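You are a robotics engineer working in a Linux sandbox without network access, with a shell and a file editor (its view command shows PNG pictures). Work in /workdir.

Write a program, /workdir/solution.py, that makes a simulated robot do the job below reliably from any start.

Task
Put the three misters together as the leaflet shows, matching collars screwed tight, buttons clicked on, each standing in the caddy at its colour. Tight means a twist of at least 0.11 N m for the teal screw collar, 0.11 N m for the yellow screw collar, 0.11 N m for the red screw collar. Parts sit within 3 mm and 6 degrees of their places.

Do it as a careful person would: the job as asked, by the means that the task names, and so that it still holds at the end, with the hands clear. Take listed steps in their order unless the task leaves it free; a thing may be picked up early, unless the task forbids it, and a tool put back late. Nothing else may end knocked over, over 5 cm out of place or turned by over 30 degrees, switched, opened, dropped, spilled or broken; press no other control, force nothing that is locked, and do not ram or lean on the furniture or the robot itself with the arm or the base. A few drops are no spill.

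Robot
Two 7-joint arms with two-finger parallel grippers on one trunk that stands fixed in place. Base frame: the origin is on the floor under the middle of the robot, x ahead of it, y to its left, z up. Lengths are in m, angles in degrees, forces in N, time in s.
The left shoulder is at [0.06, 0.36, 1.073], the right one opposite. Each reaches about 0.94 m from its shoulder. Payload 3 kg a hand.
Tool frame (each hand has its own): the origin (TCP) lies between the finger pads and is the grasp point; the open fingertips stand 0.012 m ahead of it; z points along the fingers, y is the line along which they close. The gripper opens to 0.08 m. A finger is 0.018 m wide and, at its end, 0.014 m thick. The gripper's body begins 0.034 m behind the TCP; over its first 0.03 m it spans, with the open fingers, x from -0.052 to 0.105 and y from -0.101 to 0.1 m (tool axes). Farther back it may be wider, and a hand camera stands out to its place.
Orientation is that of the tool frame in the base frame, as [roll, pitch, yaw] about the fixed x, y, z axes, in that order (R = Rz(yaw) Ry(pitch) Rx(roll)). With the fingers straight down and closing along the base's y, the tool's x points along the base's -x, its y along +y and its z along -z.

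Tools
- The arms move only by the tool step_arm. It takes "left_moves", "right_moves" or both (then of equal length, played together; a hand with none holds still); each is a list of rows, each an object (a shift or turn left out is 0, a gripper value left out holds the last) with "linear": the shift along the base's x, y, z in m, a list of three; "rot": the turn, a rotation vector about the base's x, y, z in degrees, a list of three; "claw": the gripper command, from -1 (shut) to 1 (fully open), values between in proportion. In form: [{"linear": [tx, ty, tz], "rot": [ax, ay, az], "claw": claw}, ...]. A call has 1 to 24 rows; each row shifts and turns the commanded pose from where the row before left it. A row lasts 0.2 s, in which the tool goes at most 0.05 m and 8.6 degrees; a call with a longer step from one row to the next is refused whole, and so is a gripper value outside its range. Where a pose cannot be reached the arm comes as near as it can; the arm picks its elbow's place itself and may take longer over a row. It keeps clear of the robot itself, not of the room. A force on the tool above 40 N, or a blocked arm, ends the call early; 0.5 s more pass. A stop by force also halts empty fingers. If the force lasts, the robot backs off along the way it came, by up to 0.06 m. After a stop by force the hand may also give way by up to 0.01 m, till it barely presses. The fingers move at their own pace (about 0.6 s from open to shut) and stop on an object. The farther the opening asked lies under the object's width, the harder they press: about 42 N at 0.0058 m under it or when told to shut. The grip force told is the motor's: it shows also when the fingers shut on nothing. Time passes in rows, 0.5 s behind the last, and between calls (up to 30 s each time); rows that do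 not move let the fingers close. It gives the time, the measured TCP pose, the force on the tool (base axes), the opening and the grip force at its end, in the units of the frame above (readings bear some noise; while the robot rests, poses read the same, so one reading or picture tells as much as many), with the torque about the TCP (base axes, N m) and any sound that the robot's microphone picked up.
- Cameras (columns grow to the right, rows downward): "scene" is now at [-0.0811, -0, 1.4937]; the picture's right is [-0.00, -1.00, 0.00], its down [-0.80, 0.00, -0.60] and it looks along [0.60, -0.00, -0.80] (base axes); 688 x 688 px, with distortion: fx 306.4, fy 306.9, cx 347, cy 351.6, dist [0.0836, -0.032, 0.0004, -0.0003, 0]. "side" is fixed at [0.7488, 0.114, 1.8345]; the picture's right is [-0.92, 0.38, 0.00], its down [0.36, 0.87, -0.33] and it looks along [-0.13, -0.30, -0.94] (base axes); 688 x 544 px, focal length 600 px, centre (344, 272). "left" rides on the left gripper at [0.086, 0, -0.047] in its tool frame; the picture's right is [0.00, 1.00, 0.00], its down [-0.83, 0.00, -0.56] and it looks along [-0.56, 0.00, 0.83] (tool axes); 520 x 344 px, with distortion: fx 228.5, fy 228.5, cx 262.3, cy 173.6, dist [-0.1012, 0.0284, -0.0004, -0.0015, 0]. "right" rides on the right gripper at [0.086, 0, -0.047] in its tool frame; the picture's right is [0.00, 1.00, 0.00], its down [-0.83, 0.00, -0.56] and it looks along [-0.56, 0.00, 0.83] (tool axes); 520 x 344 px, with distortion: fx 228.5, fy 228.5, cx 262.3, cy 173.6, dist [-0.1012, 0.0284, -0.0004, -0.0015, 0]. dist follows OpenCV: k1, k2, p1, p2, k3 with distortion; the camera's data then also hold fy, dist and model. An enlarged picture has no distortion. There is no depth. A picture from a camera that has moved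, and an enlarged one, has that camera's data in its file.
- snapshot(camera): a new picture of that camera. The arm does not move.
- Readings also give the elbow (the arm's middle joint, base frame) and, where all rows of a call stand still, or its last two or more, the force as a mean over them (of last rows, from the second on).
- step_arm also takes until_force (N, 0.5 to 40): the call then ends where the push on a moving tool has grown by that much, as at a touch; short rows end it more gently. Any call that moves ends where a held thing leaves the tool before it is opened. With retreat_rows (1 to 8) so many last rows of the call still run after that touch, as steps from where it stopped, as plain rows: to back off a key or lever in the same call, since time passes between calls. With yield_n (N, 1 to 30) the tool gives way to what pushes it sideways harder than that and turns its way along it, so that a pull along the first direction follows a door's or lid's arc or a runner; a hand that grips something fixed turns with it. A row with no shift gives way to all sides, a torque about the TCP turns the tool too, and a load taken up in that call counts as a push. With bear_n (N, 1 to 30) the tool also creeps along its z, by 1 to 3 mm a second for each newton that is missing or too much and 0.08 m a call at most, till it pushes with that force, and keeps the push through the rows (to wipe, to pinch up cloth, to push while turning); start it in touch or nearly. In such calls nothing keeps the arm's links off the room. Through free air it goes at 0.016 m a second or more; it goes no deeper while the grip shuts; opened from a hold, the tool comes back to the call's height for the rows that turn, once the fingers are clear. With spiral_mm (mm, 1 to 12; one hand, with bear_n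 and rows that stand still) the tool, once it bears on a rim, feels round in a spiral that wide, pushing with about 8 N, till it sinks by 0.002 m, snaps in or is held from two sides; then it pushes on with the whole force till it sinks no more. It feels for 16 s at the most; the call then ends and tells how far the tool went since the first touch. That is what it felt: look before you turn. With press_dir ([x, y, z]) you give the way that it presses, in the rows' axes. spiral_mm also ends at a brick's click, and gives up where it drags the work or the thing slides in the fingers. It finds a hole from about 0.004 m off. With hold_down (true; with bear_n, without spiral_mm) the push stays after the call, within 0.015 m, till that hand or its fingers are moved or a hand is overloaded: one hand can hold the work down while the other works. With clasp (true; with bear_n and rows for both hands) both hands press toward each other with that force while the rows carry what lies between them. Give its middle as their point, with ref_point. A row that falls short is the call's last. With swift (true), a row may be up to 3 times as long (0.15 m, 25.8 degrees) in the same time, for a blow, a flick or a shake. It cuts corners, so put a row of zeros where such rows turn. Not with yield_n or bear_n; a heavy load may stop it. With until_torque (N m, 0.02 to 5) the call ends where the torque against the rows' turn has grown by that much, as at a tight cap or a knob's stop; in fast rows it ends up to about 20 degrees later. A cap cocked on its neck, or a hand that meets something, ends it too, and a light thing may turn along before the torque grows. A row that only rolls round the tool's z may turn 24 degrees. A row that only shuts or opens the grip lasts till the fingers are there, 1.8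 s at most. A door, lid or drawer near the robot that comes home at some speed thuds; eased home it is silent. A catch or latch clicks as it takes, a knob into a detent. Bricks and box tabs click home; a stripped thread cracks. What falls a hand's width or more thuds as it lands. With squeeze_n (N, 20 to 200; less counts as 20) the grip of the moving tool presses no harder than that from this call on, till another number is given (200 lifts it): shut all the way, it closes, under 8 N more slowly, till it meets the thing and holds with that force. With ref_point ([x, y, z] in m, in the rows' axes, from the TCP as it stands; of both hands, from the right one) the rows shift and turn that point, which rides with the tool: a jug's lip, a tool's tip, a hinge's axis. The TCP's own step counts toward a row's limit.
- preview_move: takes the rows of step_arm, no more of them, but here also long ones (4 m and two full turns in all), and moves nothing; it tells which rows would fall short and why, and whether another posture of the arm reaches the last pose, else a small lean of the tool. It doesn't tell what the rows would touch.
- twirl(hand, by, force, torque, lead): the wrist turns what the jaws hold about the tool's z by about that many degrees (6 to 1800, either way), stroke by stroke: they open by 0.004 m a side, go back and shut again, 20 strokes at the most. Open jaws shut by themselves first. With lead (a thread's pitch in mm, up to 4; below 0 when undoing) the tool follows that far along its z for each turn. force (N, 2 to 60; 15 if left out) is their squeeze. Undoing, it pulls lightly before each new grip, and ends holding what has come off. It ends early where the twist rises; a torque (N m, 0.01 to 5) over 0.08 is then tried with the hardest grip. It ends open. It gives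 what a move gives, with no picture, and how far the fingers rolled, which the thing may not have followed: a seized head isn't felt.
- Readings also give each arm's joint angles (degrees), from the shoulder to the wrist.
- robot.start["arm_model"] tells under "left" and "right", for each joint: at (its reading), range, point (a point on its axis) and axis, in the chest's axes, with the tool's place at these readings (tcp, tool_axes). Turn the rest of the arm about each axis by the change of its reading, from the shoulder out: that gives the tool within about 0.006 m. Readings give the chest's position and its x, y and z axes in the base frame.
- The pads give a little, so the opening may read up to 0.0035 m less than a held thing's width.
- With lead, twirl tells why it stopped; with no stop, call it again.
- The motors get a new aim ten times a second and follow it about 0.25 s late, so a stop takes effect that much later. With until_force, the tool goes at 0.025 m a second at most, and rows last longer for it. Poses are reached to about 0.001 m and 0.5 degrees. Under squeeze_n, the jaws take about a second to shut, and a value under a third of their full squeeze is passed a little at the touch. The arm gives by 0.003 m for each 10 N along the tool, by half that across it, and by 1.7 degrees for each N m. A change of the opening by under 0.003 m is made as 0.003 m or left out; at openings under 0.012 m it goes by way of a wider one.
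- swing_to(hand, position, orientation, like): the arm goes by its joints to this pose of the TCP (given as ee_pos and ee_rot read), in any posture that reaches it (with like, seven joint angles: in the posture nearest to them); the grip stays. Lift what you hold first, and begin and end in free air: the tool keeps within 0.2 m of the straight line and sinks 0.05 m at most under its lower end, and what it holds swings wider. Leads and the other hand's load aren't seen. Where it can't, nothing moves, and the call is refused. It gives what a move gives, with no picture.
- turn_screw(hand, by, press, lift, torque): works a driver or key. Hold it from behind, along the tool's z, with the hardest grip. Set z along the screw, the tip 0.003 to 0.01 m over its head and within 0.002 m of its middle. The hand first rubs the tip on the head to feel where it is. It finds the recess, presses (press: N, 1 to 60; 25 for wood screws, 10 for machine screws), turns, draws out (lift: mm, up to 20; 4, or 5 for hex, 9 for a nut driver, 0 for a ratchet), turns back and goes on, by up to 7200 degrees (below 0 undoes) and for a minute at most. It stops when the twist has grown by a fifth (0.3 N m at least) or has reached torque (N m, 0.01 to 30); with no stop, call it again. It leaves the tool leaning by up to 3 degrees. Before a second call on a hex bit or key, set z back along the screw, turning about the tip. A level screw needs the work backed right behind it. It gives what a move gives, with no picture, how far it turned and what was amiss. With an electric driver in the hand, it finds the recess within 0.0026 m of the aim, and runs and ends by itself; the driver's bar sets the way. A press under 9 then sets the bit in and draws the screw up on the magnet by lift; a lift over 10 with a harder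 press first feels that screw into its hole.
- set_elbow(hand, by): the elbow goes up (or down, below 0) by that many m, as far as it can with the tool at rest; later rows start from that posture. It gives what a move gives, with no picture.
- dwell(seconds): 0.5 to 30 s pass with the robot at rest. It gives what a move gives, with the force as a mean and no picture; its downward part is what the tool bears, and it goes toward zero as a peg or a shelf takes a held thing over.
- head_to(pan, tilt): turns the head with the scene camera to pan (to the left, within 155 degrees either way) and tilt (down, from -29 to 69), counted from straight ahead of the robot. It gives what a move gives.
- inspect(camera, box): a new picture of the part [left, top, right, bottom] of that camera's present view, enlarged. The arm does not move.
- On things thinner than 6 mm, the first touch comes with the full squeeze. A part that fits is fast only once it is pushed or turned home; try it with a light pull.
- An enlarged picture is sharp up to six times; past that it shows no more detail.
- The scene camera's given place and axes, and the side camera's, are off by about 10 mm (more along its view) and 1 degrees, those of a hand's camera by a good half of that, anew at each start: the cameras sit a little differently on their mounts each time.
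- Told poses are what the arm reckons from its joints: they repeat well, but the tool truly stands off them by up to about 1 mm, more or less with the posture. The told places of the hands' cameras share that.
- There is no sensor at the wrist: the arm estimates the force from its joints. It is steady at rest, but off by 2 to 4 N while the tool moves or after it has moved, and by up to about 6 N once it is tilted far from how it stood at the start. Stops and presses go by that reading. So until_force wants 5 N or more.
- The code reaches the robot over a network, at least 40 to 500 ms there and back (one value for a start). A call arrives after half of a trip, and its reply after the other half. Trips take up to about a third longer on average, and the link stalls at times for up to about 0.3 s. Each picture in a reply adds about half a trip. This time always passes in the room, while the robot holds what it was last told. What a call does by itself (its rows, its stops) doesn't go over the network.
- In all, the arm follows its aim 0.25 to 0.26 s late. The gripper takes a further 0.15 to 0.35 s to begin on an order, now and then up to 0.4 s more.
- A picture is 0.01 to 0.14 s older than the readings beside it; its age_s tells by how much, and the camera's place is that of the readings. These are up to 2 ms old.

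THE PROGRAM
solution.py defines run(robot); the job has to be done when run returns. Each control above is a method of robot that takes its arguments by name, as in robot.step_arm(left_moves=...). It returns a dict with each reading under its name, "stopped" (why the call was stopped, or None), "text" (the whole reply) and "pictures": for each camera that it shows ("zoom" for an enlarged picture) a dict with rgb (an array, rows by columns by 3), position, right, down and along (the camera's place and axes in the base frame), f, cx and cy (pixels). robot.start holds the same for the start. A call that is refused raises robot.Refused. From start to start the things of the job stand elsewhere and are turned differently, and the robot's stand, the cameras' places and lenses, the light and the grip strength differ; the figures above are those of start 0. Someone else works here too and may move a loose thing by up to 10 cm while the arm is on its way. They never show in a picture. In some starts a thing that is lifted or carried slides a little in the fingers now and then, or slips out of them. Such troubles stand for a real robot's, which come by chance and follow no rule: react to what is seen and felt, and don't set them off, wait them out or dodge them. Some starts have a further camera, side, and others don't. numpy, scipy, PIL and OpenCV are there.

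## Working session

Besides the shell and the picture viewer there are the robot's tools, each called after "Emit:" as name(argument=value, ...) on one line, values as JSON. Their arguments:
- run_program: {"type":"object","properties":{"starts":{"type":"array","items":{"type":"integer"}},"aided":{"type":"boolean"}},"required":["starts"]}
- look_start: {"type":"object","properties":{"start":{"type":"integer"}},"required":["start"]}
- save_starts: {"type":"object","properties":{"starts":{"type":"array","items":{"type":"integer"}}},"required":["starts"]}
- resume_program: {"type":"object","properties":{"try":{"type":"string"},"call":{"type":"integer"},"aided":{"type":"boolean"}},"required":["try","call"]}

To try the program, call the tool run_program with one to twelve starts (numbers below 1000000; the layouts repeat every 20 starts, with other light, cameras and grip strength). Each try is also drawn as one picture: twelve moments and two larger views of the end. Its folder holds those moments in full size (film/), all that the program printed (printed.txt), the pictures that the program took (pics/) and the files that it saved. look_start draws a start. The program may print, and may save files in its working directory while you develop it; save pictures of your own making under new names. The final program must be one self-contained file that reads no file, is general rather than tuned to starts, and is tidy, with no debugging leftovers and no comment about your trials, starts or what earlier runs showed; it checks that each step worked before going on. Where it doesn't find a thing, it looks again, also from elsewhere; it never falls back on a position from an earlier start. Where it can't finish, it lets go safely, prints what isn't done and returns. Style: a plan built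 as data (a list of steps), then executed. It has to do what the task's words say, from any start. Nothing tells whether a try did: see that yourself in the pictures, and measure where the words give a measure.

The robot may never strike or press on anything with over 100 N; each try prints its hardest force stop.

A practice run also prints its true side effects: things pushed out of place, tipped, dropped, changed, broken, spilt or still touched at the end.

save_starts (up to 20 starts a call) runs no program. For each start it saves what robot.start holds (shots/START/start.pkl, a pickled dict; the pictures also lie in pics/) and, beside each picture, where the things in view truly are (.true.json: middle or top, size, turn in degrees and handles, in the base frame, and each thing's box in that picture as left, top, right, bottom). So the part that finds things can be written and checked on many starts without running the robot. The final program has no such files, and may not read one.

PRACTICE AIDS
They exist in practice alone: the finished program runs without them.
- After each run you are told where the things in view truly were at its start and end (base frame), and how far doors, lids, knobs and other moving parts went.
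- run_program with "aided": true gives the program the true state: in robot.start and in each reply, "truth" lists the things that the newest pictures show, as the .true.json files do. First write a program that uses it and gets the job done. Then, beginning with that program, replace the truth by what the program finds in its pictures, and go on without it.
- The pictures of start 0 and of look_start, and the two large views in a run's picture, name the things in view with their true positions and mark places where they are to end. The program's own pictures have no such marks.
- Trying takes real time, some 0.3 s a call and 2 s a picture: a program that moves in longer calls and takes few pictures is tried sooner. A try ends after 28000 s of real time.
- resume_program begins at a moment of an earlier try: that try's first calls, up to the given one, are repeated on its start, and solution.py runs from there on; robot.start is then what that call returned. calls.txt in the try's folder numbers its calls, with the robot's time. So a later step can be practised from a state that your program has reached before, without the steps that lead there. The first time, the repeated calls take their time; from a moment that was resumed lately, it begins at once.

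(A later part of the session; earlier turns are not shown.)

```bash
cd /workdir; cat src/i_job.py src/j_plan.py; cat tmp/build.sh; cat tmp/t1.py; cat tmp/t2.py
```

```text
# ---------------------------------------------------------------------------- the job

class Job(Hands):
    """The steps of the leaflet."""

    def __init__(self, robot):
        super().__init__(robot)
        self.turned = dict.fromkeys(COLOURS, 0.0)

    def aside(self, part):
        """The best arm and grip for moving a part to a free place."""
        return self.choose(part, STEEP_TILTS, lambda arm: self.costs(
            arm, part.kind, self.bench.free_spot(arm, part), 0.03, STEEP_TILTS, [part]))

    def move_aside(self, part):
        _, arm, grip = self.aside(part)
        self.pick(arm, part, grip)
        self.put_down(arm, self.bench.free_spot(arm, part))

    def clear_way(self, part, cost, enough):
        """Move aside the few things that keep the cost() of taking a part from being low enough.

        Misters are lifted out of the caddy only if there is no other way. True if anything was moved.
        """
        def without(things):
            with self.bench.supposing(dict.fromkeys(things)):
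                return cost()

        if cost() < enough:
            return False
        things = [thing for thing in self.bench.movable(also_fitted=np.isinf(enough))
                  if thing is not part and apart(thing.foot, part.foot) < (0.35 if thing.fitted else 0.2)]
        least = without(things)
        if least >= enough:
            return False
        for thing in sorted(things, key=lambda thing: -apart(thing.foot, part.foot) - thing.fitted):
            fewer = [other for other in things if other is not thing]
            if without(fewer) < min(enough, least + 2 * AWKWARD):
                things = fewer
        self.bench.kept_clear.append(Block(part.foot, TABLE, 0.12))
        for thing in sorted(things, key=lambda thing: -thing.kind.whole.height):
            self.move_aside(thing)
        return True

    def put_back(self, busy=None):
        """Stand the misters that were in the way back in the caddy."""
        for body in self.bench.displaced():
            if body.astray and body is not busy:
                self.recover(body)
        for body in self.bench.displaced():
            if body is not busy:
                self.stand_in_hole(self.take(body))

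    def recover(self, part):
        """Find a part that is astray, and turn it till it is seen to stand upright."""
        cleared = False
        for _ in range(7):
            self.examine(part)
            if part.lean < 5:
                part.foot, part.axis = at_height(part.foot, max(part.foot[2], TABLE)), UP
                home = apart(part.foot, self.bench.axis(part.colour)) < 6 * MM
                if home or np.isfinite(min(self.straight(part, part.colour)[0], self.aside(part)[0])):
                    part.astray, part.fitted = False, home and part.kind is COLLARS
                    return
            if part.kind is PUMPS and not cleared:
                self.put_back()
            cleared = self.clear_way(part, lambda: self.best_rescue(part).cost, np.inf)
            if not cleared:
                self.stand_up(part)
            self.survey()
        raise Trouble(f"{part} does not stand up")

    def bring_out(self, part, cost_as_it_is):
        """Move an awkwardly placed part to a free place, and before it what stands in the way."""
        worthwhile = cost_as_it_is - AWKWARD
        if worthwhile > AWKWARD:
            self.clear_way(part, lambda: self.aside(part)[0], worthwhile)
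            if self.aside(part)[0] < worthwhile:
                self.move_aside(part)

    def make_room(self):
        """Bring out the small parts that the bottles would shut in once they are in the caddy."""
        for part in [part for part in self.bench.parts.values() if part.astray]:
            self.recover(part)
        for part in self.bench.loose(COLLARS, BUTTONS):
            with self.bench.supposing(self.bench.filled()):
                later = self.aside(part)[0]
            self.bring_out(part, later)

    def straight(self, part, colour):
        """The best arm and grip for taking a part straight to that mister."""
        return self.choose(part, TILTS, lambda arm: self.seat_costs(arm, part.kind, colour, TILTS))

    def take(self, part):
        _, arm, grip = self.straight(part, part.colour)
        if arm is None and not part.fitted:
            part.lose(part.foot)
        self.pick(arm, part, grip)
        return arm

    def fetch(self, part):
        """Pick a part up so that it can go into its mister, by way of a free place if need be."""
        if part.astray or part.foot is None:
            self.recover(part)
        elif part.kind is BUTTONS:
            easiest = min(self.bench.loose(BUTTONS), key=lambda other: self.straight(other, part.colour)[0])
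            part.foot, easiest.foot, easiest.last_seen = easiest.foot, part.foot, part.foot
        if part.kind is not PUMPS and not part.fitted:
            self.bring_out(part, self.straight(part, part.colour)[0])
        self.put_back(part)
        return self.take(part)

    def sight_hole(self, arm, colour):
        caddy = self.bench.caddy
        view = self.view_of(arm, caddy.points, [arm.hold.part])
        self.bench.hide(view, [part for c in COLOURS if c != colour for part in self.bench.mister(c)])
        numbers, share = align([view], Caddy.outline, Caddy.pose, caddy.numbers, (0.004, 0.004, 2), 0.005)
        if share < GOOD_FIT:
            raise Trouble("the caddy is not where it was seen")
        self.bench.move_caddy(numbers)
        return caddy.hole(colour)

    def sight_mister(self, arm, colour, shapes):
        """Measure the places of these shapes, each given with its height, on a mister's axis."""
        feet = [at_height(self.bench.axis(colour), z) for _, z in shapes]
        points = np.vstack([foot + shape.rings() for (shape, _), foot in zip(shapes, feet)])
        view = self.view_of(arm, points, [arm.hold.part] if arm.hold else [], 0.006)
        fits = [fit_upright(view, shape, foot, 0.004) for (shape, _), foot in zip(shapes, feet)]
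        if min(share for _, share in fits) < FAIR_FIT:
            raise Trouble(f"the {colour} mister does not look as it should")
        return [foot for foot, _ in fits]

    def aim(self, arm, colour):
        """Where the held part's axis has to be to go home."""
        kind = arm.hold.kind
        if kind in (BOTTLES, *BODIES):
            return self.sight_hole(arm, colour)
        shapes = {PUMPS: [(NECK, CADDY_FLOOR)], COLLARS: [(NECK, CADDY_FLOOR), (PUMP, PUMPS.seat)],
                  BUTTONS: [(CAPPED, COLLAR_HOME)]}[kind]
        return np.mean(self.sight_mister(arm, colour, shapes), 0)

    @staticmethod
    def shun(arm, point):
        """An extra cost on the headings near the present one, to see and try from another side."""
        return 2.0 * (np.abs(arm.headings(point) - arm.pose.heading) < 50)

    def insert(self, arm, colour):
        """Lower what is held onto its seat in the mister. Returns the place of its foot."""
        hold, kind = arm.hold, arm.hold.kind
        for tried in range(3):
            axis = self.bench.axis(colour)
            costs = self.seat_costs(arm, kind, colour, [hold.tilt])
            heading = self.best_heading(arm, axis, costs + self.shun(arm, axis) * bool(tried))
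            self.travel(arm, hold.pose(at_height(axis, kind.over), heading))
            self.inspect_hold(arm)
            try:
                axis = self.aim(arm, colour)
            except Trouble as trouble:
                why = trouble
                continue
            if self.lower(arm, heading, [at_height(axis, kind.near), at_height(axis, kind.seat)]):
                return at_height(axis, kind.seat)
            why = "it met something on the way"
            self.lift(arm, kind.over)
        raise Trouble(f"{hold.part} does not go home: {why}")

    def confirm(self, arm, part, shapes):
        """See, from other sides if need be, that a part is in its place; else it is lost."""
        colour, axis = part.colour, part.foot
        for tried in range(3):
            with suppress(Trouble):
                if tried:
                    costs = self.seat_costs(arm, BUTTONS, colour, [0])
                    heading = self.best_heading(arm, axis, costs + self.shun(arm, axis))
                    self.travel(arm, BUTTONS.grip(at_height(axis, BUTTONS.over), heading, 0))
                return self.sight_mister(arm, colour, shapes)
        part.lose(axis)
        raise Trouble(f"{part} is not in its place")

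    def stand_in_hole(self, arm):
        body = arm.hold.part
        self.release(arm, self.insert(arm, body.colour), fitted=True)
        body.foot = at_height(self.confirm(arm, body, [(body.kind.whole.shoulders, CADDY_FLOOR)])[0], CADDY_FLOOR)

    def stand_bottle(self, colour):
        self.stand_in_hole(self.fetch(self.bench.part(BOTTLES, colour)))
        self.bench.join(colour, BARE)

    def drop_in_pump(self, colour):
        """Put a pump in, and set it anew if it sits off the middle of the neck."""
        pump = self.bench.part(PUMPS, colour)
        for _ in range(3):
            arm = self.fetch(pump)
            self.release(arm, self.insert(arm, colour), fitted=True)
            neck, foot = self.confirm(arm, pump, [(NECK, CADDY_FLOOR), (PUMP, PUMPS.seat)])
            pump.foot = at_height(foot, PUMPS.seat)
            if apart(neck, foot) < 1.6 * MM:
                break
        self.bench.join(colour, PUMPED)

    def stroke(self, arm, colour):
        """Press on the held collar and turn it clockwise as far as the hand can go."""
        axis, pose = self.foot_in(arm), arm.pose
        headings = arm.headings(axis)
        index = np.abs(headings - pose.heading).argmin()
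        angle = free_turn(self.seat_costs(arm, COLLARS, colour, [pose.tilt]) - 4)[0, index]
        angle = min(angle, max(THREAD_TURN - self.turned[colour], 60))
        arm.bear(SCREW_PRESS, [{}] * 4)
        if angle:
            arm.bear(SCREW_PRESS, arm.roll(-angle, axis))
        self.turned[colour] += pose.heading - arm.pose.heading
        arm.bear(1, [{}] * 3)
        self.release(arm, self.foot_in(arm), fitted=True)

    def start_collar(self, colour):
        collar = self.bench.part(COLLARS, colour)
        if collar.foot is None:
            self.recover(collar)
        if collar.fitted:
            return
        arm = self.fetch(collar)
        self.turned[colour] = 0.0
        collar.foot, collar.fitted = self.insert(arm, colour), True
        self.stroke(arm, colour)

    def sight_collar(self, arm, collar):
        """Measure a collar on its mister. It may not be as far down its thread as it was felt to be."""
        axis, best = self.bench.axis(collar.colour), (None, FAIR_FIT)
        view = self.view_of(arm, at_height(axis, collar.foot[2]) + CAPPED.rings(), [], 0.006)
        for z in (collar.foot[2], *np.arange(COLLAR_HOME, PUMPS.seat + 3 * MM, 2.4 * MM)):
            fit = fit_upright(view, capped(PUMPS.seat - z), at_height(axis, z), 0.004, 0.5 * MM)
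            best = max(best, fit, key=lambda fit: fit[1])
            if best[1] > SURE_FIT:
                break
        collar.foot = best[0]
        if collar.foot is None:
            collar.lose(axis)
            raise Trouble(f"{collar} is not on its thread")

    def take_collar(self, colour):
        """Grip a collar on its mister, at the start of the longest turn that a hand can make."""
        collar = self.bench.part(COLLARS, colour)
        choices = []
        for arm in self.arms:
            cost = self.seat_costs(arm, COLLARS, colour, TILTS) + 0.5 * (apart(arm.tcp, arm.rest.tcp) < 0.02)
            i, j = np.unravel_index(cost.argmin(), cost.shape)
            choices.append((cost[i, j], arm, arm.headings(collar.foot)[j], TILTS[i]))
        cost, arm, heading, tilt = best_of(choices)
        if not np.isfinite(cost):
            raise Trouble(f"no hand has room at {collar}")
        self.park(self.other(arm))
        arm.open(COLLARS.opening)
        self.travel(arm, COLLARS.grip(collar.foot, heading, tilt).shifted(LOOK_RISE * UP))
        self.sight_collar(arm, collar)
        self.close_on(arm, collar, COLLARS.grip(collar.foot, heading, tilt))
        return arm

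    def screw_down(self, colour):
        """Turn a collar stroke by stroke till it has run down its thread."""
        collar = self.bench.part(COLLARS, colour)
        self.start_collar(colour)
        for _ in range(20):
            self.stroke(self.take_collar(colour), colour)
            if self.turned[colour] > THREAD_TURN - 20 and collar.foot[2] < COLLAR_HOME + 2 * MM:
                return self.bench.join(colour, SCREWED)
        raise Trouble(f"{collar} does not run down its thread")

    def twist(self, arm):
        """Turn the collar against the bottle in the other hand till it is tight.

        The torque readings drift while the arms move but are steady at rest, so the twist
        is measured as the change in them when the other hand lets go of the bottle.
        """
        def reading():
            return (arm.reading("ft_torque")[2] - helper.reading("ft_torque")[2]) / 2

        helper, start, proofs = self.other(arm), arm.pose, 0
        for _ in range(60):
            helper.shut(2 * BOTTLE.radius)
            if start.heading - arm.pose.heading > 75 or not arm.grips(COLLARS.width):
                arm.open(COLLARS.opening)
                arm.settle(Pose(arm.tcp, start.heading, start.tilt))
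                arm.shut(COLLARS.width)
            stopped = arm.step([{"rot": [0, 0, -5]}]).get("stopped")
            if not arm.grips(COLLARS.width):
                continue
            if stopped:
                raise Trouble(f"the twist was stopped: {stopped}")
            held = reading()
            helper.open(2 * BOTTLE.radius + 0.008)
            proofs += held - reading() > TIGHT
            if proofs == 2:
                return
        raise Trouble("the collar turns without getting tight")

    def twist_in_both_hands(self, arm):
        """Hold the mister up, bring the other hand to its bottle, twist, and take that hand away."""
        helper, hold = self.other(arm), arm.hold
        meeting = hold.pose(np.array([0.55, 0.05 * arm.sign, TABLE + 0.245]), -30 * arm.sign)
        self.travel(arm, meeting)
        self.inspect_hold(arm)
        arm.settle(hold.pose(self.foot_in(arm), meeting.heading))
        heading = 70 * arm.sign
        body = Pose(self.foot_in(arm) + 0.028 * UP - 0.003 * level(heading), heading, 90.0)
        way = [helper.rest, Pose(np.array([0.55, 0.35 * helper.sign, 1.15]), heading, 30.0),
               body.shifted(-0.15 * level(heading)), body.shifted(-0.04 * level(heading))]
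        helper.open(0.08)
        passed = []
        try:
            for pose in way:
                helper.move(pose)
                passed.append(pose)
            helper.settle(body)
            self.twist(arm)
        finally:
            helper.open(0.08)
            for pose in passed[::-1]:
                helper.move(pose)

    def tighten(self, colour):
        """Lift the mister by its collar, twist it tight and stand it back."""
        arm = self.fetch(self.bench.part(SCREWED, colour))
        self.twist_in_both_hands(arm)
        self.stand_in_hole(arm)

    def click_button(self, colour):
        button = self.bench.part(BUTTONS, colour)
        arm = self.fetch(button)
        self.link.heard = ""
        foot = self.insert(arm, colour)
        for force in (16, 26):
            if "snap" not in self.link.heard:
                arm.bear(force, [{}] * 6)
        arm.bear(1, [{}] * 3)
        if "snap" not in self.link.heard:
            self.lift(arm, BUTTONS.over)
            raise Trouble(f"{button} did not click")
        self.release(arm, foot, fitted=True)
        self.bench.join(colour, FINISHED)

    def put_away(self, arm):
        """Free a hand: a mister goes into its hole, a pump back to where it was, the rest onto the table."""
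        part = arm.hold.part
        if part.fitted:
            self.release(arm, part.foot, fitted=True)
        elif part.kind in BODIES:
            self.release(arm, self.insert(arm, part.colour), fitted=True)
        else:
            self.put_down(arm, part.foot if part.kind is PUMPS else self.bench.free_spot(arm, part))

    def let_go(self):
        """Put away what the hands hold and raise them."""
        for arm in self.arms:
            for _ in range(2):
                with suppress(Exception):
                    if arm.hold and arm.grips(arm.hold.part.width) and not arm.hold.part.astray:
                        self.put_away(arm)
            with suppress(Trouble):
                if arm.hold:
                    self.set_free(arm)
                arm.open(min(arm.opening + 0.008, 0.08))
                arm.move(arm.pose.above(TABLE + 0.16), 0.02)


# ---------------------------------------------------------------------------- the plan

@dataclass(frozen=True)
class Step:
    text: str
    action: object
    colour: str = None
    optional: bool = False


def for_each(*steps):
    return [Step(text.format(colour), action, colour) for colour in COLOURS for text, action in steps]


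PLAN = [
    Step("find the caddy and the parts", Job.survey),
    Step("bring out small parts that would be shut in", Job.make_room, optional=True),
    *for_each(("stand the {} bottle in the caddy", Job.stand_bottle)),
    *for_each(("put a pump into the {} bottle", Job.drop_in_pump)),
    Step("look for the collars and buttons again", Job.survey, optional=True),
    *for_each(("start the {} collar on its thread", Job.start_collar),
              ("screw the {} collar down", Job.screw_down),
              ("twist the {} collar tight", Job.tighten)),
    *for_each(("click a button onto the {} mister", Job.click_button)),
    Step("leave no mister outside the caddy", Job.put_back),
]


def attempt(job, step):
    """Do a step, looking round afresh after each failure. True if it worked."""
    for tried in range(ATTEMPTS):
        job.variety = 0.7 * tried
        try:
            if tried and step.action is not Job.survey:
                job.survey()
            step.action(job, *[step.colour] * bool(step.colour))
            return True
        except Exception as trouble:
            print(f"{step.text}: {trouble}")
            job.let_go()
    return False


def run(robot):
    job, undone = Job(robot), []
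    for step in PLAN:
        blocked = any(earlier.colour in (step.colour, None) for earlier in undone)
        if (blocked or not attempt(job, step)) and not step.optional:
            undone.append(step)
    for arm in job.arms:
        with suppress(Trouble):
            job.park(arm)
    for step in undone:
        print(f"Not done: {step.text}")
    if not undone:
        print("All three misters are put together and stand in the caddy.")
#!/bin/bash
cd /workdir; if [ "$1" = clean ]; then cat src/*.py > solution.py; else cat src/*.py tmp/dbg.py > solution.py; fi; python -c "import solution" && wc -l solution.py
import sys; sys.argv=sys.argv[:1]
exec(open('tmp/m3.py').read())
for s,xy,br,lean,col in [(4,(.5707,.19),48,85,'teal'),(10,(.555,.184),52,85,'teal'),(11,(.5437,.153),-66,90,'teal'),(13,(.412,.059),-118,90,'teal'),(13,(.4474,.0595),-90,90,'yellow'),(15,(.5254,.0317),-87,90,'teal')]:
    j,part,ok=case(s,'pump',lean,np.array(xy),br,col,'base'); t0=time.time()
    rs=turn([0,0,-j.bench.stand[1]])@(at_height(xy,TABLE)-j.bench.stand[0])
    print(s,ok,'stand',rs[:2],round(bearing(part.axis)-j.bench.stand[1]),'pull',j.bench.pull_for(part),end=' ')
    try: j.fetch(part); res='ok'
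    except Trouble as e: res=str(e)
    print(' | '.join(out),res,'%.0fs'%(time.time()-t0))
import sys; sys.argv=sys.argv[:1]
exec(open('tmp/m3.py').read())
j,part,ok=case(4,'pump',85,np.array((.5707,.19)),48,'teal','base'); b=j.bench
B=b.fixtures(); names=['easel']*(len(B)-4)+['pail','caddy','base','top']
for kind,skew,cost in part.kind.other_grips():
  if kind.tips<.012 or abs(skew)>20: continue
  for arm in j.arms:
    G=list(j.crosswise(arm,part,kind,skew))
    if not G: continue
    poses,leans,extra=zip(*G); t,a=stacked(poses); own,slack=hand_points(kind.opening); P=t[:,None]+own@a.transpose(0,2,1); F=arm.forearm(t,a); st=arm.stretch(t,a)
    R=np.array([[bl.gap(P[:,:48],slack[:48]).min(1),bl.gap(P[:,48:],slack[48:]).min(1),bl.gap(F,FOREARM[:,2]).min(1)] for bl in B[-4:]]); m=R.min((0,1))
    for k in np.argsort(-m)[:3]: print(arm.side,skew,round(kind.tips,3),poses[k].tcp.round(3),round(poses[k].heading),round(poses[k].tilt),'str %.3f'%st[k],{n:(R[i,:,k]*1e3).astype(int).tolist() for i,n in enumerate(names[-4:])})
```

```bash
cd /workdir; tmp/build.sh; python tmp/t2.py 2>&1 | tail -20; cat tmp/exp_fall.py; cat src/b_view.py | sed -n 1,127p
```

```text
2434 solution.py
right 0 0.018 [0.614 0.239 0.821] 48 -35 str 0.863 {'pail': [126, 21, 138], 'caddy': [17, 43, 432], 'base': [0, 59, 492], 'top': [-2, 3, 228]}
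right 0 0.018 [0.614 0.239 0.816] 48 -35 str 0.863 {'pail': [126, 7, 124], 'caddy': [17, 33, 418], 'base': [-1, 45, 478], 'top': [-2, 0, 214]}
right 0 0.018 [0.614 0.239 0.818] 48 -35 str 0.863 {'pail': [126, 12, 128], 'caddy': [17, 38, 422], 'base': [0, 49, 482], 'top': [-2, 0, 218]}
left 0 0.018 [0.614 0.239 0.816] 48 -35 str 0.556 {'pail': [126, 7, 99], 'caddy': [17, 33, 393], 'base': [-1, 45, 453], 'top': [-2, 0, 189]}
left 0 0.018 [0.614 0.238 0.821] 48 -30 str 0.543 {'pail': [128, 29, 123], 'caddy': [17, 41, 417], 'base': [1, 64, 477], 'top': [-2, 0, 213]}
left 0 0.018 [0.614 0.239 0.821] 48 -35 str 0.555 {'pail': [126, 21, 113], 'caddy': [17, 43, 407], 'base': [0, 59, 467], 'top': [-2, 3, 203]}
right -20 0.018 [0.614 0.239 0.821] 28 -35 str 0.856 {'pail': [114, 31, 131], 'caddy': [8, 18, 425], 'base': [6, 59, 485], 'top': [0, 5, 221]}
right -20 0.018 [0.615 0.239 0.821] 28 -40 str 0.875 {'pail': [112, 16, 116], 'caddy': [8, 16, 410], 'base': [6, 49, 470], 'top': [0, 12, 206]}
right -20 0.018 [0.615 0.239 0.818] 28 -40 str 0.875 {'pail': [112, 12, 106], 'caddy': [8, 9, 400], 'base': [6, 44, 460], 'top': [0, 2, 196]}
left -20 0.018 [0.614 0.239 0.821] 28 -35 str 0.587 {'pail': [114, 31, 125], 'caddy': [8, 18, 419], 'base': [6, 59, 479], 'top': [0, 5, 215]}
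left -20 0.018 [0.615 0.239 0.818] 28 -40 str 0.603 {'pail': [112, 12, 100], 'caddy': [8, 9, 394], 'base': [6, 44, 454], 'top': [0, 2, 190]}
left -20 0.018 [0.615 0.239 0.821] 28 -40 str 0.603 {'pail': [112, 16, 110], 'caddy': [8, 16, 404], 'base': [6, 49, 464], 'top': [0, 12, 200]}
right 20 0.018 [0.614 0.239 0.816] 68 -35 str 0.855 {'pail': [129, 7, 85], 'caddy': [22, 43, 379], 'base': [-2, 45, 439], 'top': [-2, -7, 175]}
right 20 0.018 [0.614 0.239 0.818] 68 -35 str 0.855 {'pail': [129, 12, 90], 'caddy': [22, 43, 384], 'base': [-2, 49, 444], 'top': [-2, -7, 180]}
right 20 0.018 [0.614 0.239 0.821] 68 -35 str 0.855 {'pail': [129, 22, 99], 'caddy': [22, 47, 393], 'base': [-2, 51, 453], 'top': [-2, -7, 189]}
left 20 0.018 [0.611 0.234 0.816] -112 -20 str 0.474 {'pail': [144, 75, 149], 'caddy': [14, 6, 315], 'base': [-2, 66, 375], 'top': [-2, -7, 111]}
left 20 0.018 [0.611 0.234 0.817] -112 -20 str 0.474 {'pail': [144, 75, 149], 'caddy': [14, 11, 320], 'base': [-2, 71, 380], 'top': [-2, -7, 116]}
left 20 0.018 [0.611 0.234 0.821] -112 -20 str 0.473 {'pail': [144, 75, 149], 'caddy': [19, 21, 329], 'base': [-2, 81, 389], 'top': [-2, -7, 125]}


_TODO=None; _RNG=None
_mv=Arm.move
def _move(arm,goal,stride=.04):
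    global _TODO,_RNG
    if _TODO is None:
        _RNG=np.random.default_rng(int(abs(arm.link.robot.start['left_ee_pos'][0])*1e6)+SEED)
        _TODO={(str(k),str(_RNG.choice(COLOURS))) for k in _RNG.choice(DROP,COUNT,replace=False)}; _say('TODO',_TODO)
    h=arm.hold
    if h and not h.part.astray and not h.part.fitted and h.kind not in (BARE,PUMPED,FINISHED) and (h.kind.name,h.part.colour) in _TODO and apart(goal.tcp,arm.tcp)>.03:
        _TODO.discard((h.kind.name,h.part.colour)); k=_RNG.uniform(.2,.9); p=arm.pose
        if h.kind in BODIES and _RNG.random()<.5: k=.004/apart(goal.tcp,arm.tcp)
        _mv(arm,Pose(p.tcp+k*(goal.tcp-p.tcp),p.heading+k*(goal.heading-p.heading),p.tilt+k*(goal.tilt-p.tilt)),stride)
        _say('TEST DROP',h.part,arm.tcp*1e3); arm.open(h.kind.opening); arm.step([{}]*3); arm.step([{'claw':-1.}])
        raise Trouble('test drop')
    return _mv(arm,goal,stride)
Arm.move=_move


# ---------------------------------------------------------------------------- pictures

class Camera:
    """A hand camera: its place on the tool, the correction of that place, and its white."""

    def __init__(self, picture, tcp, axes):
        self.picture = picture
        self.place = axes.T @ (np.array(picture["position"]) - tcp)
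        told = axes.T @ np.array([picture[k] for k in ("right", "down", "along")]).T
        self.axes = Rotation.from_matrix(told).as_matrix()
        self.correction, self.calibrated = np.zeros(6), False
        self.white = np.full(3, 180.0)

    def mount(self, correction=None):
        correction = self.correction if correction is None else correction
        return self.place + correction[:3], turn(correction[3:]) @ self.axes


class View:
    """A picture together with the pose of the hand that took it."""

    def __init__(self, picture, camera, tcp, axes, opening):
        self.rgb = np.ascontiguousarray(picture["rgb"])
        self.camera, self.tcp, self.axes, self.opening = camera, tcp, axes, opening
        self.focal = np.array([picture["f"], picture.get("fy", picture["f"])], float)
        self.centre = np.array([picture["cx"], picture["cy"]], float) - 0.5
        dist = picture.get("dist")
        self.dist = np.zeros(5) if dist is None else np.array(dist, float)
        self.smooth = cv2.GaussianBlur(self.rgb.astype(np.float32), (0, 0), 0.8)
        self.light = cv2.GaussianBlur((self.rgb.astype(np.float32) / 255) ** 2.2, (0, 0), 0.8)
        self.open = np.ones(self.rgb.shape[:2], np.float32)
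        for side in (-1, 1):
            corners = [(x, side * (opening / 2 + y), z)
                       for z, half, outer in ((0.0125, 0.009, 0.015), (-0.03, 0.011, 0.032))
                       for x in (-half, half) for y in (0, outer)]
            self.cover(tcp + np.array(corners) @ axes.T)

    def copy(self):
        """The same picture, in which other things can be marked as hidden."""
        twin = copy.copy(self)
        twin.open = self.open.copy()
        return twin

    def pose(self, correction=None):
        place, axes = self.camera.mount(correction)
        return self.tcp + self.axes @ place, self.axes @ axes

    @property
    def eye(self):
        return self.pose()[0]

    def project(self, points, correction=None):
        eye, axes = self.pose(correction)
        local = (points - eye) @ axes
        depth = np.maximum(local[..., 2], 1e-4)
        x, y = local[..., 0] / depth, local[..., 1] / depth
        k1, k2, p1, p2, _ = self.dist
        r2 = np.minimum(x * x + y * y, 4.0)
        gain = 1 + k1 * r2 + k2 * r2 * r2
        bent = np.stack([x * gain + 2 * p1 * x * y + p2 * (r2 + 2 * x * x),
                         y * gain + p1 * (r2 + 2 * y * y) + 2 * p2 * x * y], -1)
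        return np.clip(self.centre + self.focal * bent, -2e4, 2e4)

    def rays(self, pixels):
        flat = (pixels - self.centre) / self.focal
        flat = cv2.undistortPointsIter(flat[:, None], np.eye(3), self.dist, None, None,
                                       (cv2.TERM_CRITERIA_COUNT, 20, 0))[:, 0]
        return unit(np.c_[flat, np.ones(len(flat))] @ self.pose()[1].T)

    def scale(self, point):
        """Pixels per metre at that point."""
        eye, axes = self.pose()
        return self.focal[0] / max((point - eye) @ axes[:, 2], 0.02)

    def cover(self, points):
        """Mark what lies behind the convex hull of these points as hidden."""
        hull = cv2.convexHull(np.round(self.project(points)).astype(np.int32))
        cv2.fillConvexPoly(self.open, hull, 0.0)
        cv2.polylines(self.open, [hull], True, 0.0, 7)

    def classes(self):
        """For each kind of surface, how much each pixel looks like it (0 to 1)."""
        rgb = self.smooth / self.camera.white.astype(np.float32)
        hue, saturation, value = cv2.split(cv2.cvtColor(rgb, cv2.COLOR_RGB2HSV))
        burnt = ramp(self.smooth[..., 0], 238, 252) * ramp(saturation, 0.1, 0.2)
        found = {}
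        for name, (middle, width, sat, val) in SURFACES.items():
            off = wrap(hue - middle)
            off -= np.clip(off, 0, BURNT_HUE * burnt)
            found[name] = (ramp(np.abs(off), *width) * band(saturation + BURNT_SATURATION * burnt, *sat)
                           * band(value, *val)).astype(np.float32)
        ridge = cv2.morphologyEx(rgb[..., 2], cv2.MORPH_TOPHAT, cv2.getStructuringElement(cv2.MORPH_ELLIPSE, (15, 15)))
        return {**found, "white": found["pale"] * ramp(ridge / (rgb[..., 2] + 0.05), 0.03, 0.18)}


# Where the red of a warm colour is overexposed, its hue reads too high and its saturation too low.
BURNT_HUE, BURNT_SATURATION = 18, 0.06

# Hue with its spread, and the soft limits of saturation and of brightness against the table.
SURFACES = {
    "teal": (193, (26, 15), (0.15, 0.28, 2, 3), (0.05, 0.12, 2, 3)),
    "yellow": (42, (13, 9), (0.42, 0.55, 2, 3), (0.2, 0.32, 2, 3)),
    "red": (356, (20, 13), (0.25, 0.4, 2, 3), (0.08, 0.18, 2, 3)),
    "blue": (215, (22, 12), (0.25, 0.4, 2, 3), (0.03, 0.06, 0.8, 1.0)),
    "wood": (31, (14, 8), (0.18, 0.28, 0.5, 0.6), (0.45, 0.65, 2, 3)),
    "dark": (0, (400, 200), (-2, -1, 0.2, 0.3), (-2, -1, 0.4, 0.55)),
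    "pale": (0, (400, 200), (-2, -1, 0.15, 0.25), (0.4, 0.55, 9, 10)),
}


def ramp(value, zero, one):
    return np.clip((value - zero) / (one - zero), 0, 1)


def band(value, low_zero, low_one, high_one, high_zero):
    return ramp(value, low_zero, low_one) * ramp(value, high_zero, high_one)


def sample(image, pixels):
    pixels = np.asarray(pixels, np.float32)
    if pixels.size == 0:
        return np.zeros(0)
    grid = pixels if pixels.ndim == 3 else pixels[None]
    values = cv2.remap(image, grid[..., 0], grid[..., 1], cv2.INTER_LINEAR)
    return values if pixels.ndim == 3 else values[0]
```

```bash
cd /workdir; cat src/c_fit.py src/f_arm.py
```

```text
# ---------------------------------------------------------------------------- outlines

def circle(radius, z, count):
    angle = np.linspace(0, 2 * np.pi, count, endpoint=False)
    return np.c_[radius * np.cos(angle), radius * np.sin(angle), np.full(count, z)]


@dataclass(frozen=True)
class Shape:
    """A round part: (radius, height) pairs in mm from the foot up, and the rims of holes in its ends.

    A shape that is cut goes on below its lowest pair, so no edge shows there.
    """
    profile: tuple
    rims: tuple = ()
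    cut: bool = False

    @property
    def height(self):
        return self.profile[-1][1] * MM

    @property
    def radius(self):
        return max(r for r, _ in self.profile) * MM

    @property
    def length(self):
        return self.height - self.profile[0][1] * MM

    @property
    def middle(self):
        return (self.height - self.length / 2) * UP

    @property
    def tipping(self):
        """The lean, in degrees, from which it no longer falls back onto its foot."""
        return np.degrees(np.arctan2(self.profile[0][0] * MM, self.length / 2))

    @property
    def shoulders(self):
        """A bottle, with what it bears, as it shows over the caddy."""
        return Shape(((self.radius / MM, 45.0), *self.profile[2:]), cut=True)

    def topped(self, height, top):
        """This shape with another standing on it at that height."""
        below = (pair for pair in self.profile if pair[1] * MM < height + 1e-6)
        return Shape((*below, *raised(top.profile, height / MM)))

    def rings(self):
        return np.array([circle(r * MM, z * MM, 48) for r, z in self.profile])

    def slices(self):
        """Radius and height in m, at even steps from end to end."""
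        radii, heights = np.array(self.profile).T * MM
        steps = np.linspace(heights[0] + 2 * MM, heights[-1] - 2 * MM, int(self.length / (6 * MM)) + 2)
        return np.c_[np.interp(steps, heights, radii), steps]

    def mask(self, view, foot, axes):
        mask = np.zeros(view.open.shape, np.float32)
        rings = np.round(view.project(foot + self.rings() @ axes.T) * 16).astype(np.int32)
        for pair in zip(rings, rings[1:]):
            cv2.fillConvexPoly(mask, cv2.convexHull(np.vstack(pair)), 1.0, shift=4)
        return mask

    def outline(self, view, foot, axes):
        """Points and tangents of the edges that show in the view, in the part's own frame."""
        eye = (view.eye - foot) @ axes
        points = [np.vstack([circle(r * MM, z * MM, int(4 * r) + 6) for r, z in self.profile[self.cut:]])]
        tangents = [np.cross(UP, points[0])]
        profile = np.array(self.profile) * MM
        for (r0, z0), (r1, z1) in zip(profile, profile[1:]):
            if z1 - z0 < 2 * MM:
                continue
            slope = (r1 - r0) / (z1 - z0)
            cosine = (r0 + slope * (eye[2] - z0)) / max(np.hypot(*eye[:2]), 1e-6)
            for side in (-1, 1) if abs(cosine) < 1 else ():
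                out = level(bearing(eye) + side * np.degrees(np.arccos(cosine)))
                z = np.linspace(z0, z1, min(int((z1 - z0) / MM / 1.2) + 2, 24))[1:-1, None]
                points.append((r0 + slope * (z - z0)) * out + z * UP)
                tangents.append(np.tile(slope * out + UP, (len(z), 1)))
        points, tangents = np.vstack(points), unit(np.vstack(tangents))
        pixels, normals = image_edges(view, foot + points @ axes.T, tangents @ axes.T)
        mask = self.mask(view, foot, axes)
        free = np.minimum(sample(mask, pixels + 1.6 * normals), sample(mask, pixels - 1.6 * normals))
        points, tangents = points[free < 0.3], tangents[free < 0.3]
        for r, z in self.rims:
            if eye[2] > z * MM > 0 or eye[2] < z == 0:
                rim = circle(r * MM, z * MM, 48)
                points, tangents = np.vstack([points, rim]), np.vstack([tangents, unit(np.cross(UP, rim))])
        return points, tangents


def raised(profile, by):
    return tuple((r, z + by) for r, z in profile)


SHOULDER = ((20.0, 73.4), (17.5, 79.0), (11.0, 84.0))
STEM = ((6.0, 14.5), (5.1, 15.8), (2.5, 15.8), (2.5, 22.5), (1.55, 23.9))
BOTTLE = Shape(((19.0, 0), (20.0, 1.0), *SHOULDER, (11.0, 99.0)))
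NECK = BOTTLE.shoulders
PUMP = Shape(((10.5, 0), (10.5, 2.0), (6.0, 2.0), *STEM))
WHOLE_PUMP = Shape(((1.5, -90.0), (1.5, -28.0), (5.5, -24.0), (5.5, 0), *PUMP.profile))
COLLAR = Shape(((14.5, 0), (14.5, 15.5), (13.0, 17.0)), rims=((11.7, 0), (7.0, 17.0)))
BUTTON = Shape(((7.95, 0), (7.95, 14.6), (7.35, 15.2)), rims=((2.7, 0),))


def capped(pump_height):
    """A collar with the stem of a pump whose flange lies this far above the collar's foot."""
    return Shape((*COLLAR.profile, (6.0, 17.0), *raised(STEM, pump_height / MM)))


CAPPED = capped(0.012)
MISTER = Shape((*BOTTLE.profile[:-1], (11.0, 87.0), *raised(CAPPED.profile, 87.0)))


def image_edges(view, points, tangents, correction=None):
    pixels = view.project(points, correction)
    along = unit(view.project(points + 0.2 * MM * tangents, correction) - pixels)
    return pixels, np.c_[along[:, 1], -along[:, 0]]


def best_shift(view, pixels, normals, reach):
    """The shift of an outline in the picture that lays it on the most edges."""
    step = max(reach / 14, 1.0)
    image = cv2.GaussianBlur(view.smooth, (0, 0), 0.7 * step)
    span = np.arange(-reach, reach + 0.01, step)
    shifts = np.array([s for s in itertools.product(span, span) if np.hypot(*s) <= reach + 0.01])
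    spots = pixels + shifts[:, None]
    change = np.linalg.norm(sample(image, spots + step * normals)
                            - sample(image, spots - step * normals), axis=2)
    score = (change / (change + 25) * sample(view.open, spots)).mean(1)
    return shifts[score.argmax()], step


def nearest_edges(view, pixels, normals, reach):
    """How far along each normal the clearest nearby edge lies, and how much it counts."""
    span = np.arange(-reach - 1, reach + 1.1, 0.5)
    values = sample(view.light, pixels[:, None] + span[:, None] * normals[:, None])
    change = np.linalg.norm(values[:, 2:] - values[:, :-2], axis=2)
    contrast = 116 * change[:, 1:-1] / (values[:, 2:-2].mean(2) + 0.01) ** 0.55
    span = span[1:-1]
    peak = (change[:, 1:-1] >= change[:, :-2]) & (change[:, 1:-1] > change[:, 2:])
    near = 1 - 0.5 * (span[1:-1] / reach) ** 2
    index = (contrast * peak * near).argmax(1)
    rows = np.arange(len(index))
    before, top, after = (change[rows, index + k] for k in range(3))
    fine = 0.25 * (before - after) / np.minimum(before - 2 * top + after, -1e-6)
    weight = ramp(contrast[rows, index], 1.5, 6.0) * peak[rows, index]
    return span[index + 1] + np.clip(fine, -0.5, 0.5), weight


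def align(views, outline, pose, start, spread, reach, correction=lambda x: None):
    """Fit the numbers x so that a model's edges lie on the pictures' edges.

    outline(view, x) gives edges in the model's frame, pose(x) that frame. The fit stays
    within about spread of start and looks for the model up to reach (m) away. Returns x
    and the share of the visible outline that has found an edge.
    """
    def shown(view, x):
        origin, axes = pose(x)
        points, tangents = outline(view, x)
        pixels, normals = image_edges(view, origin + points @ axes.T, tangents @ axes.T, correction(x))
        seen = sample(view.open, pixels) > 0.99
        return points[seen], pixels[seen], normals[seen]

    def misfit(x, pairs, scale):
        origin, axes = pose(x)
        gaps = [((view.project(origin + points @ axes.T, correction(x)) - goals) * normals).sum(1)
                * weight / scale for view, points, goals, normals, weight in pairs]
        gaps = np.concatenate(gaps)
        return np.r_[0.4 * np.sign(gaps) * np.sqrt(np.log1p(gaps ** 2)), (x - start) / spread]

    start, spread = np.array(start, float), np.array(spread, float)
    x, window, share = start, None, 0.0
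    for _ in range(6):
        pairs, steps, found = [], [], []
        for view in views:
            points, pixels, normals = shown(view, x)
            if len(points) < 12:
                continue
            if window is None:
                shift, step = best_shift(view, pixels, normals, reach * view.scale(pose(x)[0]))
                pixels = pixels + shift
                steps.append(step)
            offset, weight = nearest_edges(view, pixels, normals, window or 1.5 * step + 1)
            pairs.append((view, points, pixels + offset[:, None] * normals, normals, weight))
            found.append(weight * (np.abs(offset) < 1.3))
        if not pairs:
            return x, 0.0
        share = float(np.concatenate(found).mean())
        if window is None:
            x = least_squares(misfit, x, args=(pairs, 3.0 * max(steps)), x_scale=spread).x
            x = least_squares(misfit, x, args=(pairs, max(steps)), x_scale=spread).x
            window = 1.5 * max(steps) + 2
        else:
            x = least_squares(misfit, x, args=(pairs, window / 5), x_scale=spread).x
            window = max(0.6 * window, 2.5)
    return x, share


def fit_upright(view, shape, foot, reach, rise=0.1 * MM):
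    """Where near foot the shape stands, and the share of its outline that agrees."""
    axes = np.eye(3)
    return align([view], lambda v, x: shape.outline(v, x, axes), lambda x: (x, axes),
                 foot, (reach, reach, rise), reach)


def paint_share(view, shape, foot, axes, surface):
    """How much of the shape's place in the picture looks like that surface."""
    mask = shape.mask(view, foot, axes) * view.open
    return float((view.classes()[surface] * mask).sum() / (mask.sum() + 1))


# ---------------------------------------------------------------------------- the arms

class Link:
    """The robot's controls, its latest readings and what it has heard."""

    def __init__(self, robot):
        self.robot, self.state, self.heard = robot, robot.start, ""

    def call(self, control, **arguments):
        try:
            reply = getattr(self.robot, control)(**arguments)
        except self.robot.Refused as refusal:
            raise Trouble(f"{control} was refused: {refusal}") from refusal
        if "left_ee_pos" in reply:
            self.state = reply
        self.heard += str(reply.get("heard") or "")
        return reply


class Arm:
    def __init__(self, link, side):
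        self.link, self.side = link, side
        self.sign = 1 if side == "left" else -1
        self.shoulder = np.array([0.06, 0.36 * self.sign, 1.073])
        self.rest = Pose(np.array([0.35, 0.50 * self.sign, 1.22]), 0.0)
        self.heading, self.camera, self.hold = 0.0, None, None

    def reading(self, name):
        return np.array(self.link.state[f"{self.side}_{name}"], float)

    @property
    def tcp(self):
        return self.reading("ee_pos")

    @property
    def axes(self):
        return Rotation.from_euler("xyz", self.reading("ee_rot"), degrees=True).as_matrix()

    @property
    def opening(self):
        return float(self.reading("opening"))

    @property
    def pose(self):
        axes = self.axes
        heading = self.heading + wrap(bearing(axes[:, 1]) - 90 - self.heading)
        return Pose(self.tcp, heading, np.degrees(np.arctan2(axes[:, 2] @ level(heading), -axes[2, 2])))

    def headings(self, point):
        """The headings that the last joint allows over this point, in clockwise order."""
        return np.sort(bearing(point - self.shoulder) + self.sign * np.arange(-195, 106, 10))[::-1]

    def stretch(self, tcps, axes):
        """How far the wrist has to be from the shoulder for these places and axes of the tool."""
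        along = axes[:, :, 2]
        span = tcps - HAND_LENGTH * along - self.shoulder
        return np.linalg.norm(span - WRIST_OFFSET * unit(np.cross(np.cross(along, span), along)), axis=1)

    def forearm(self, tcps, axes):
        """With the elbow up, the middles of the balls that cover wrist and forearm."""
        along = axes[:, :, 2]
        wrist = hub = tcps - HAND_LENGTH * along
        for _ in range(3):
            span = np.linalg.norm(wrist - self.shoulder, axis=1, keepdims=True)
            out = (wrist - self.shoulder) / span
            dip = np.arccos(np.minimum((span ** 2 + LOWER_ARM ** 2 - UPPER_ARM ** 2) / (2 * LOWER_ARM * span), 1))
            ahead = np.cos(dip + ELBOW_SET) * out - np.sin(dip + ELBOW_SET) * unit(UP - out[:, 2:] * out)
            across = unit(np.cross(along, ahead))
            wrist = hub - WRIST_OFFSET * np.cross(across, along)
        return wrist[:, None] + FOREARM[:, :2] @ np.stack([-ahead, self.sign * across], 1)

    def step(self, rows, **options):
        """Play any number of rows, up to the first stop."""
        for first in range(0, len(rows), 20):
            part = rows[first:first + 20]
            reply = self.link.call("step_arm", **{f"{self.side}_moves": part}, **options)
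            planned = self.heading + sum(row.get("rot", (0, 0, 0))[2] for row in part)
            self.heading = (self.heading + planned) / 2 if reply.get("stopped") else planned
            self.heading = self.pose.heading
            if reply.get("stopped"):
                break
        return reply

    def raise_elbow(self):
        """Left to itself, the elbow wanders to one side till a joint is at its end."""
        if abs(self.reading("joint angles")[2]) > 15:
            self.link.call("set_elbow", hand=self.side, by=0.3)

    def straighten(self):
        """At rest, undo a twist of the arm that raising the elbow has not cured."""
        if abs(self.reading("joint angles")[2]) > 30:
            self.link.call("swing_to", hand=self.side, position=self.rest.tcp.tolist(),
                           orientation=[180, 0, 180], like=REST_POSTURE)

    def move(self, goal, stride=0.04):
        """Go straight to goal through free air."""
        for _ in range(4):
            tcp, axes, rows = self.tcp, self.axes, []
            if np.linalg.norm(tcp - goal.tcp) < 2.5 * MM and np.linalg.norm(turn_between(axes, goal.axes)) < 1.2:
                return
            for pose in self.pose.towards(goal, stride, 7.5):
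                rows.append({"linear": (pose.tcp - tcp).tolist(), "rot": turn_between(axes, pose.axes).tolist()})
                tcp, axes = pose.tcp, pose.axes
            stopped = self.step(rows).get("stopped")
            if stopped:
                raise Trouble(f"the {self.side} arm was stopped: {stopped}")
        raise Trouble(f"the {self.side} arm does not reach {np.round(goal.tcp, 3)}")

    def settle(self, goal, point=(0.0, 0.0, 0.0)):
        """Go to goal so exactly that this point of the tool is right, seen from above."""
        self.move(goal, 0.015)
        for _ in range(4):
            error = goal.tcp + goal.axes @ point - self.tcp - self.axes @ point
            if np.hypot(*error[:2]) < 0.3 * MM:
                return
            self.step([{"linear": error.tolist()}])

    def touch(self, z):
        """Sink to height z, or until something is felt twice at one height. True if it was."""
        felt = np.inf
        for _ in range(12):
            depth = self.tcp[2] - z
            if depth < 0.8 * MM:
                return False
            count = int(depth / (2 * MM if depth < 0.025 else 5 * MM)) + 1
            if self.step([{"linear": [0, 0, -depth / count]}] * count, until_force=5.5).get("stopped"):
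                if felt - self.tcp[2] < 1.0 * MM:
                    break
                felt = self.tcp[2]
        return True

    def bear(self, force, rows):
        return self.step(rows, bear_n=force, press_dir=[0, 0, -1])

    def roll(self, angle, centre):
        """Rows that turn the hand about the upright through centre."""
        lever = at_height(self.tcp - centre, 0.0)
        if np.linalg.norm(lever) < 0.5 * MM and abs(self.pose.tilt) < 0.8:
            count = int(abs(angle) / 18) + 1
            return [{"rot": [0, 0, angle / count]}] * count
        count = int(abs(angle) / 8) + 1
        places = [turn([0, 0, angle * k / count]) @ lever for k in range(count + 1)]
        return [{"linear": shift.tolist(), "rot": [0, 0, angle / count]} for shift in np.diff(places, axis=0)]

    def open(self, width):
        if abs(self.opening - width) > 2 * MM:
            self.step([{"claw": min(width / 0.04 - 1, 1.0)}])

    def shut(self, width):
        """Grip, and make sure that something of this width is held."""
        self.step([{"claw": -1.0}])
        if not self.grips(width):
            raise Trouble(f"the {self.side} hand shut to {self.opening / MM:.1f} mm")

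    def grips(self, width):
        """Whether the fingers are on something of this width, or with None on anything."""
        return self.opening > 0.6 * MM if width is None else -3.5 * MM < self.opening - width < 1.5 * MM

    def look(self, points=None, margin=0.008):
        """A picture at rest: the whole view, or enlarged around these points."""
        self.link.call("dwell", seconds=0.5)
        if points is None:
            picture = self.link.call("snapshot", camera=self.side)["pictures"][self.side]
            self.camera = self.camera or Camera(picture, self.tcp, self.axes)
        else:
            points = points.reshape(-1, 3)
            whole = View(self.camera.picture, self.camera, self.tcp, self.axes, self.opening)
            pixels, size = whole.project(points), np.array(whole.open.shape[::-1])
            extent = np.ptp(pixels, axis=0) + 2 * margin * whole.scale(points.mean(0))
            extent = size * np.clip((extent / size).max(), 1 / 5, 1)
            corner = np.clip((pixels.min(0) + pixels.max(0) - extent) / 2, 0, size - extent)
            box = [int(n) for n in (*corner, *(corner + extent))]
            picture = self.link.call("inspect", camera=self.side, box=box)["pictures"]["zoom"]
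        return View(picture, self.camera, self.tcp, self.axes, self.opening)
```

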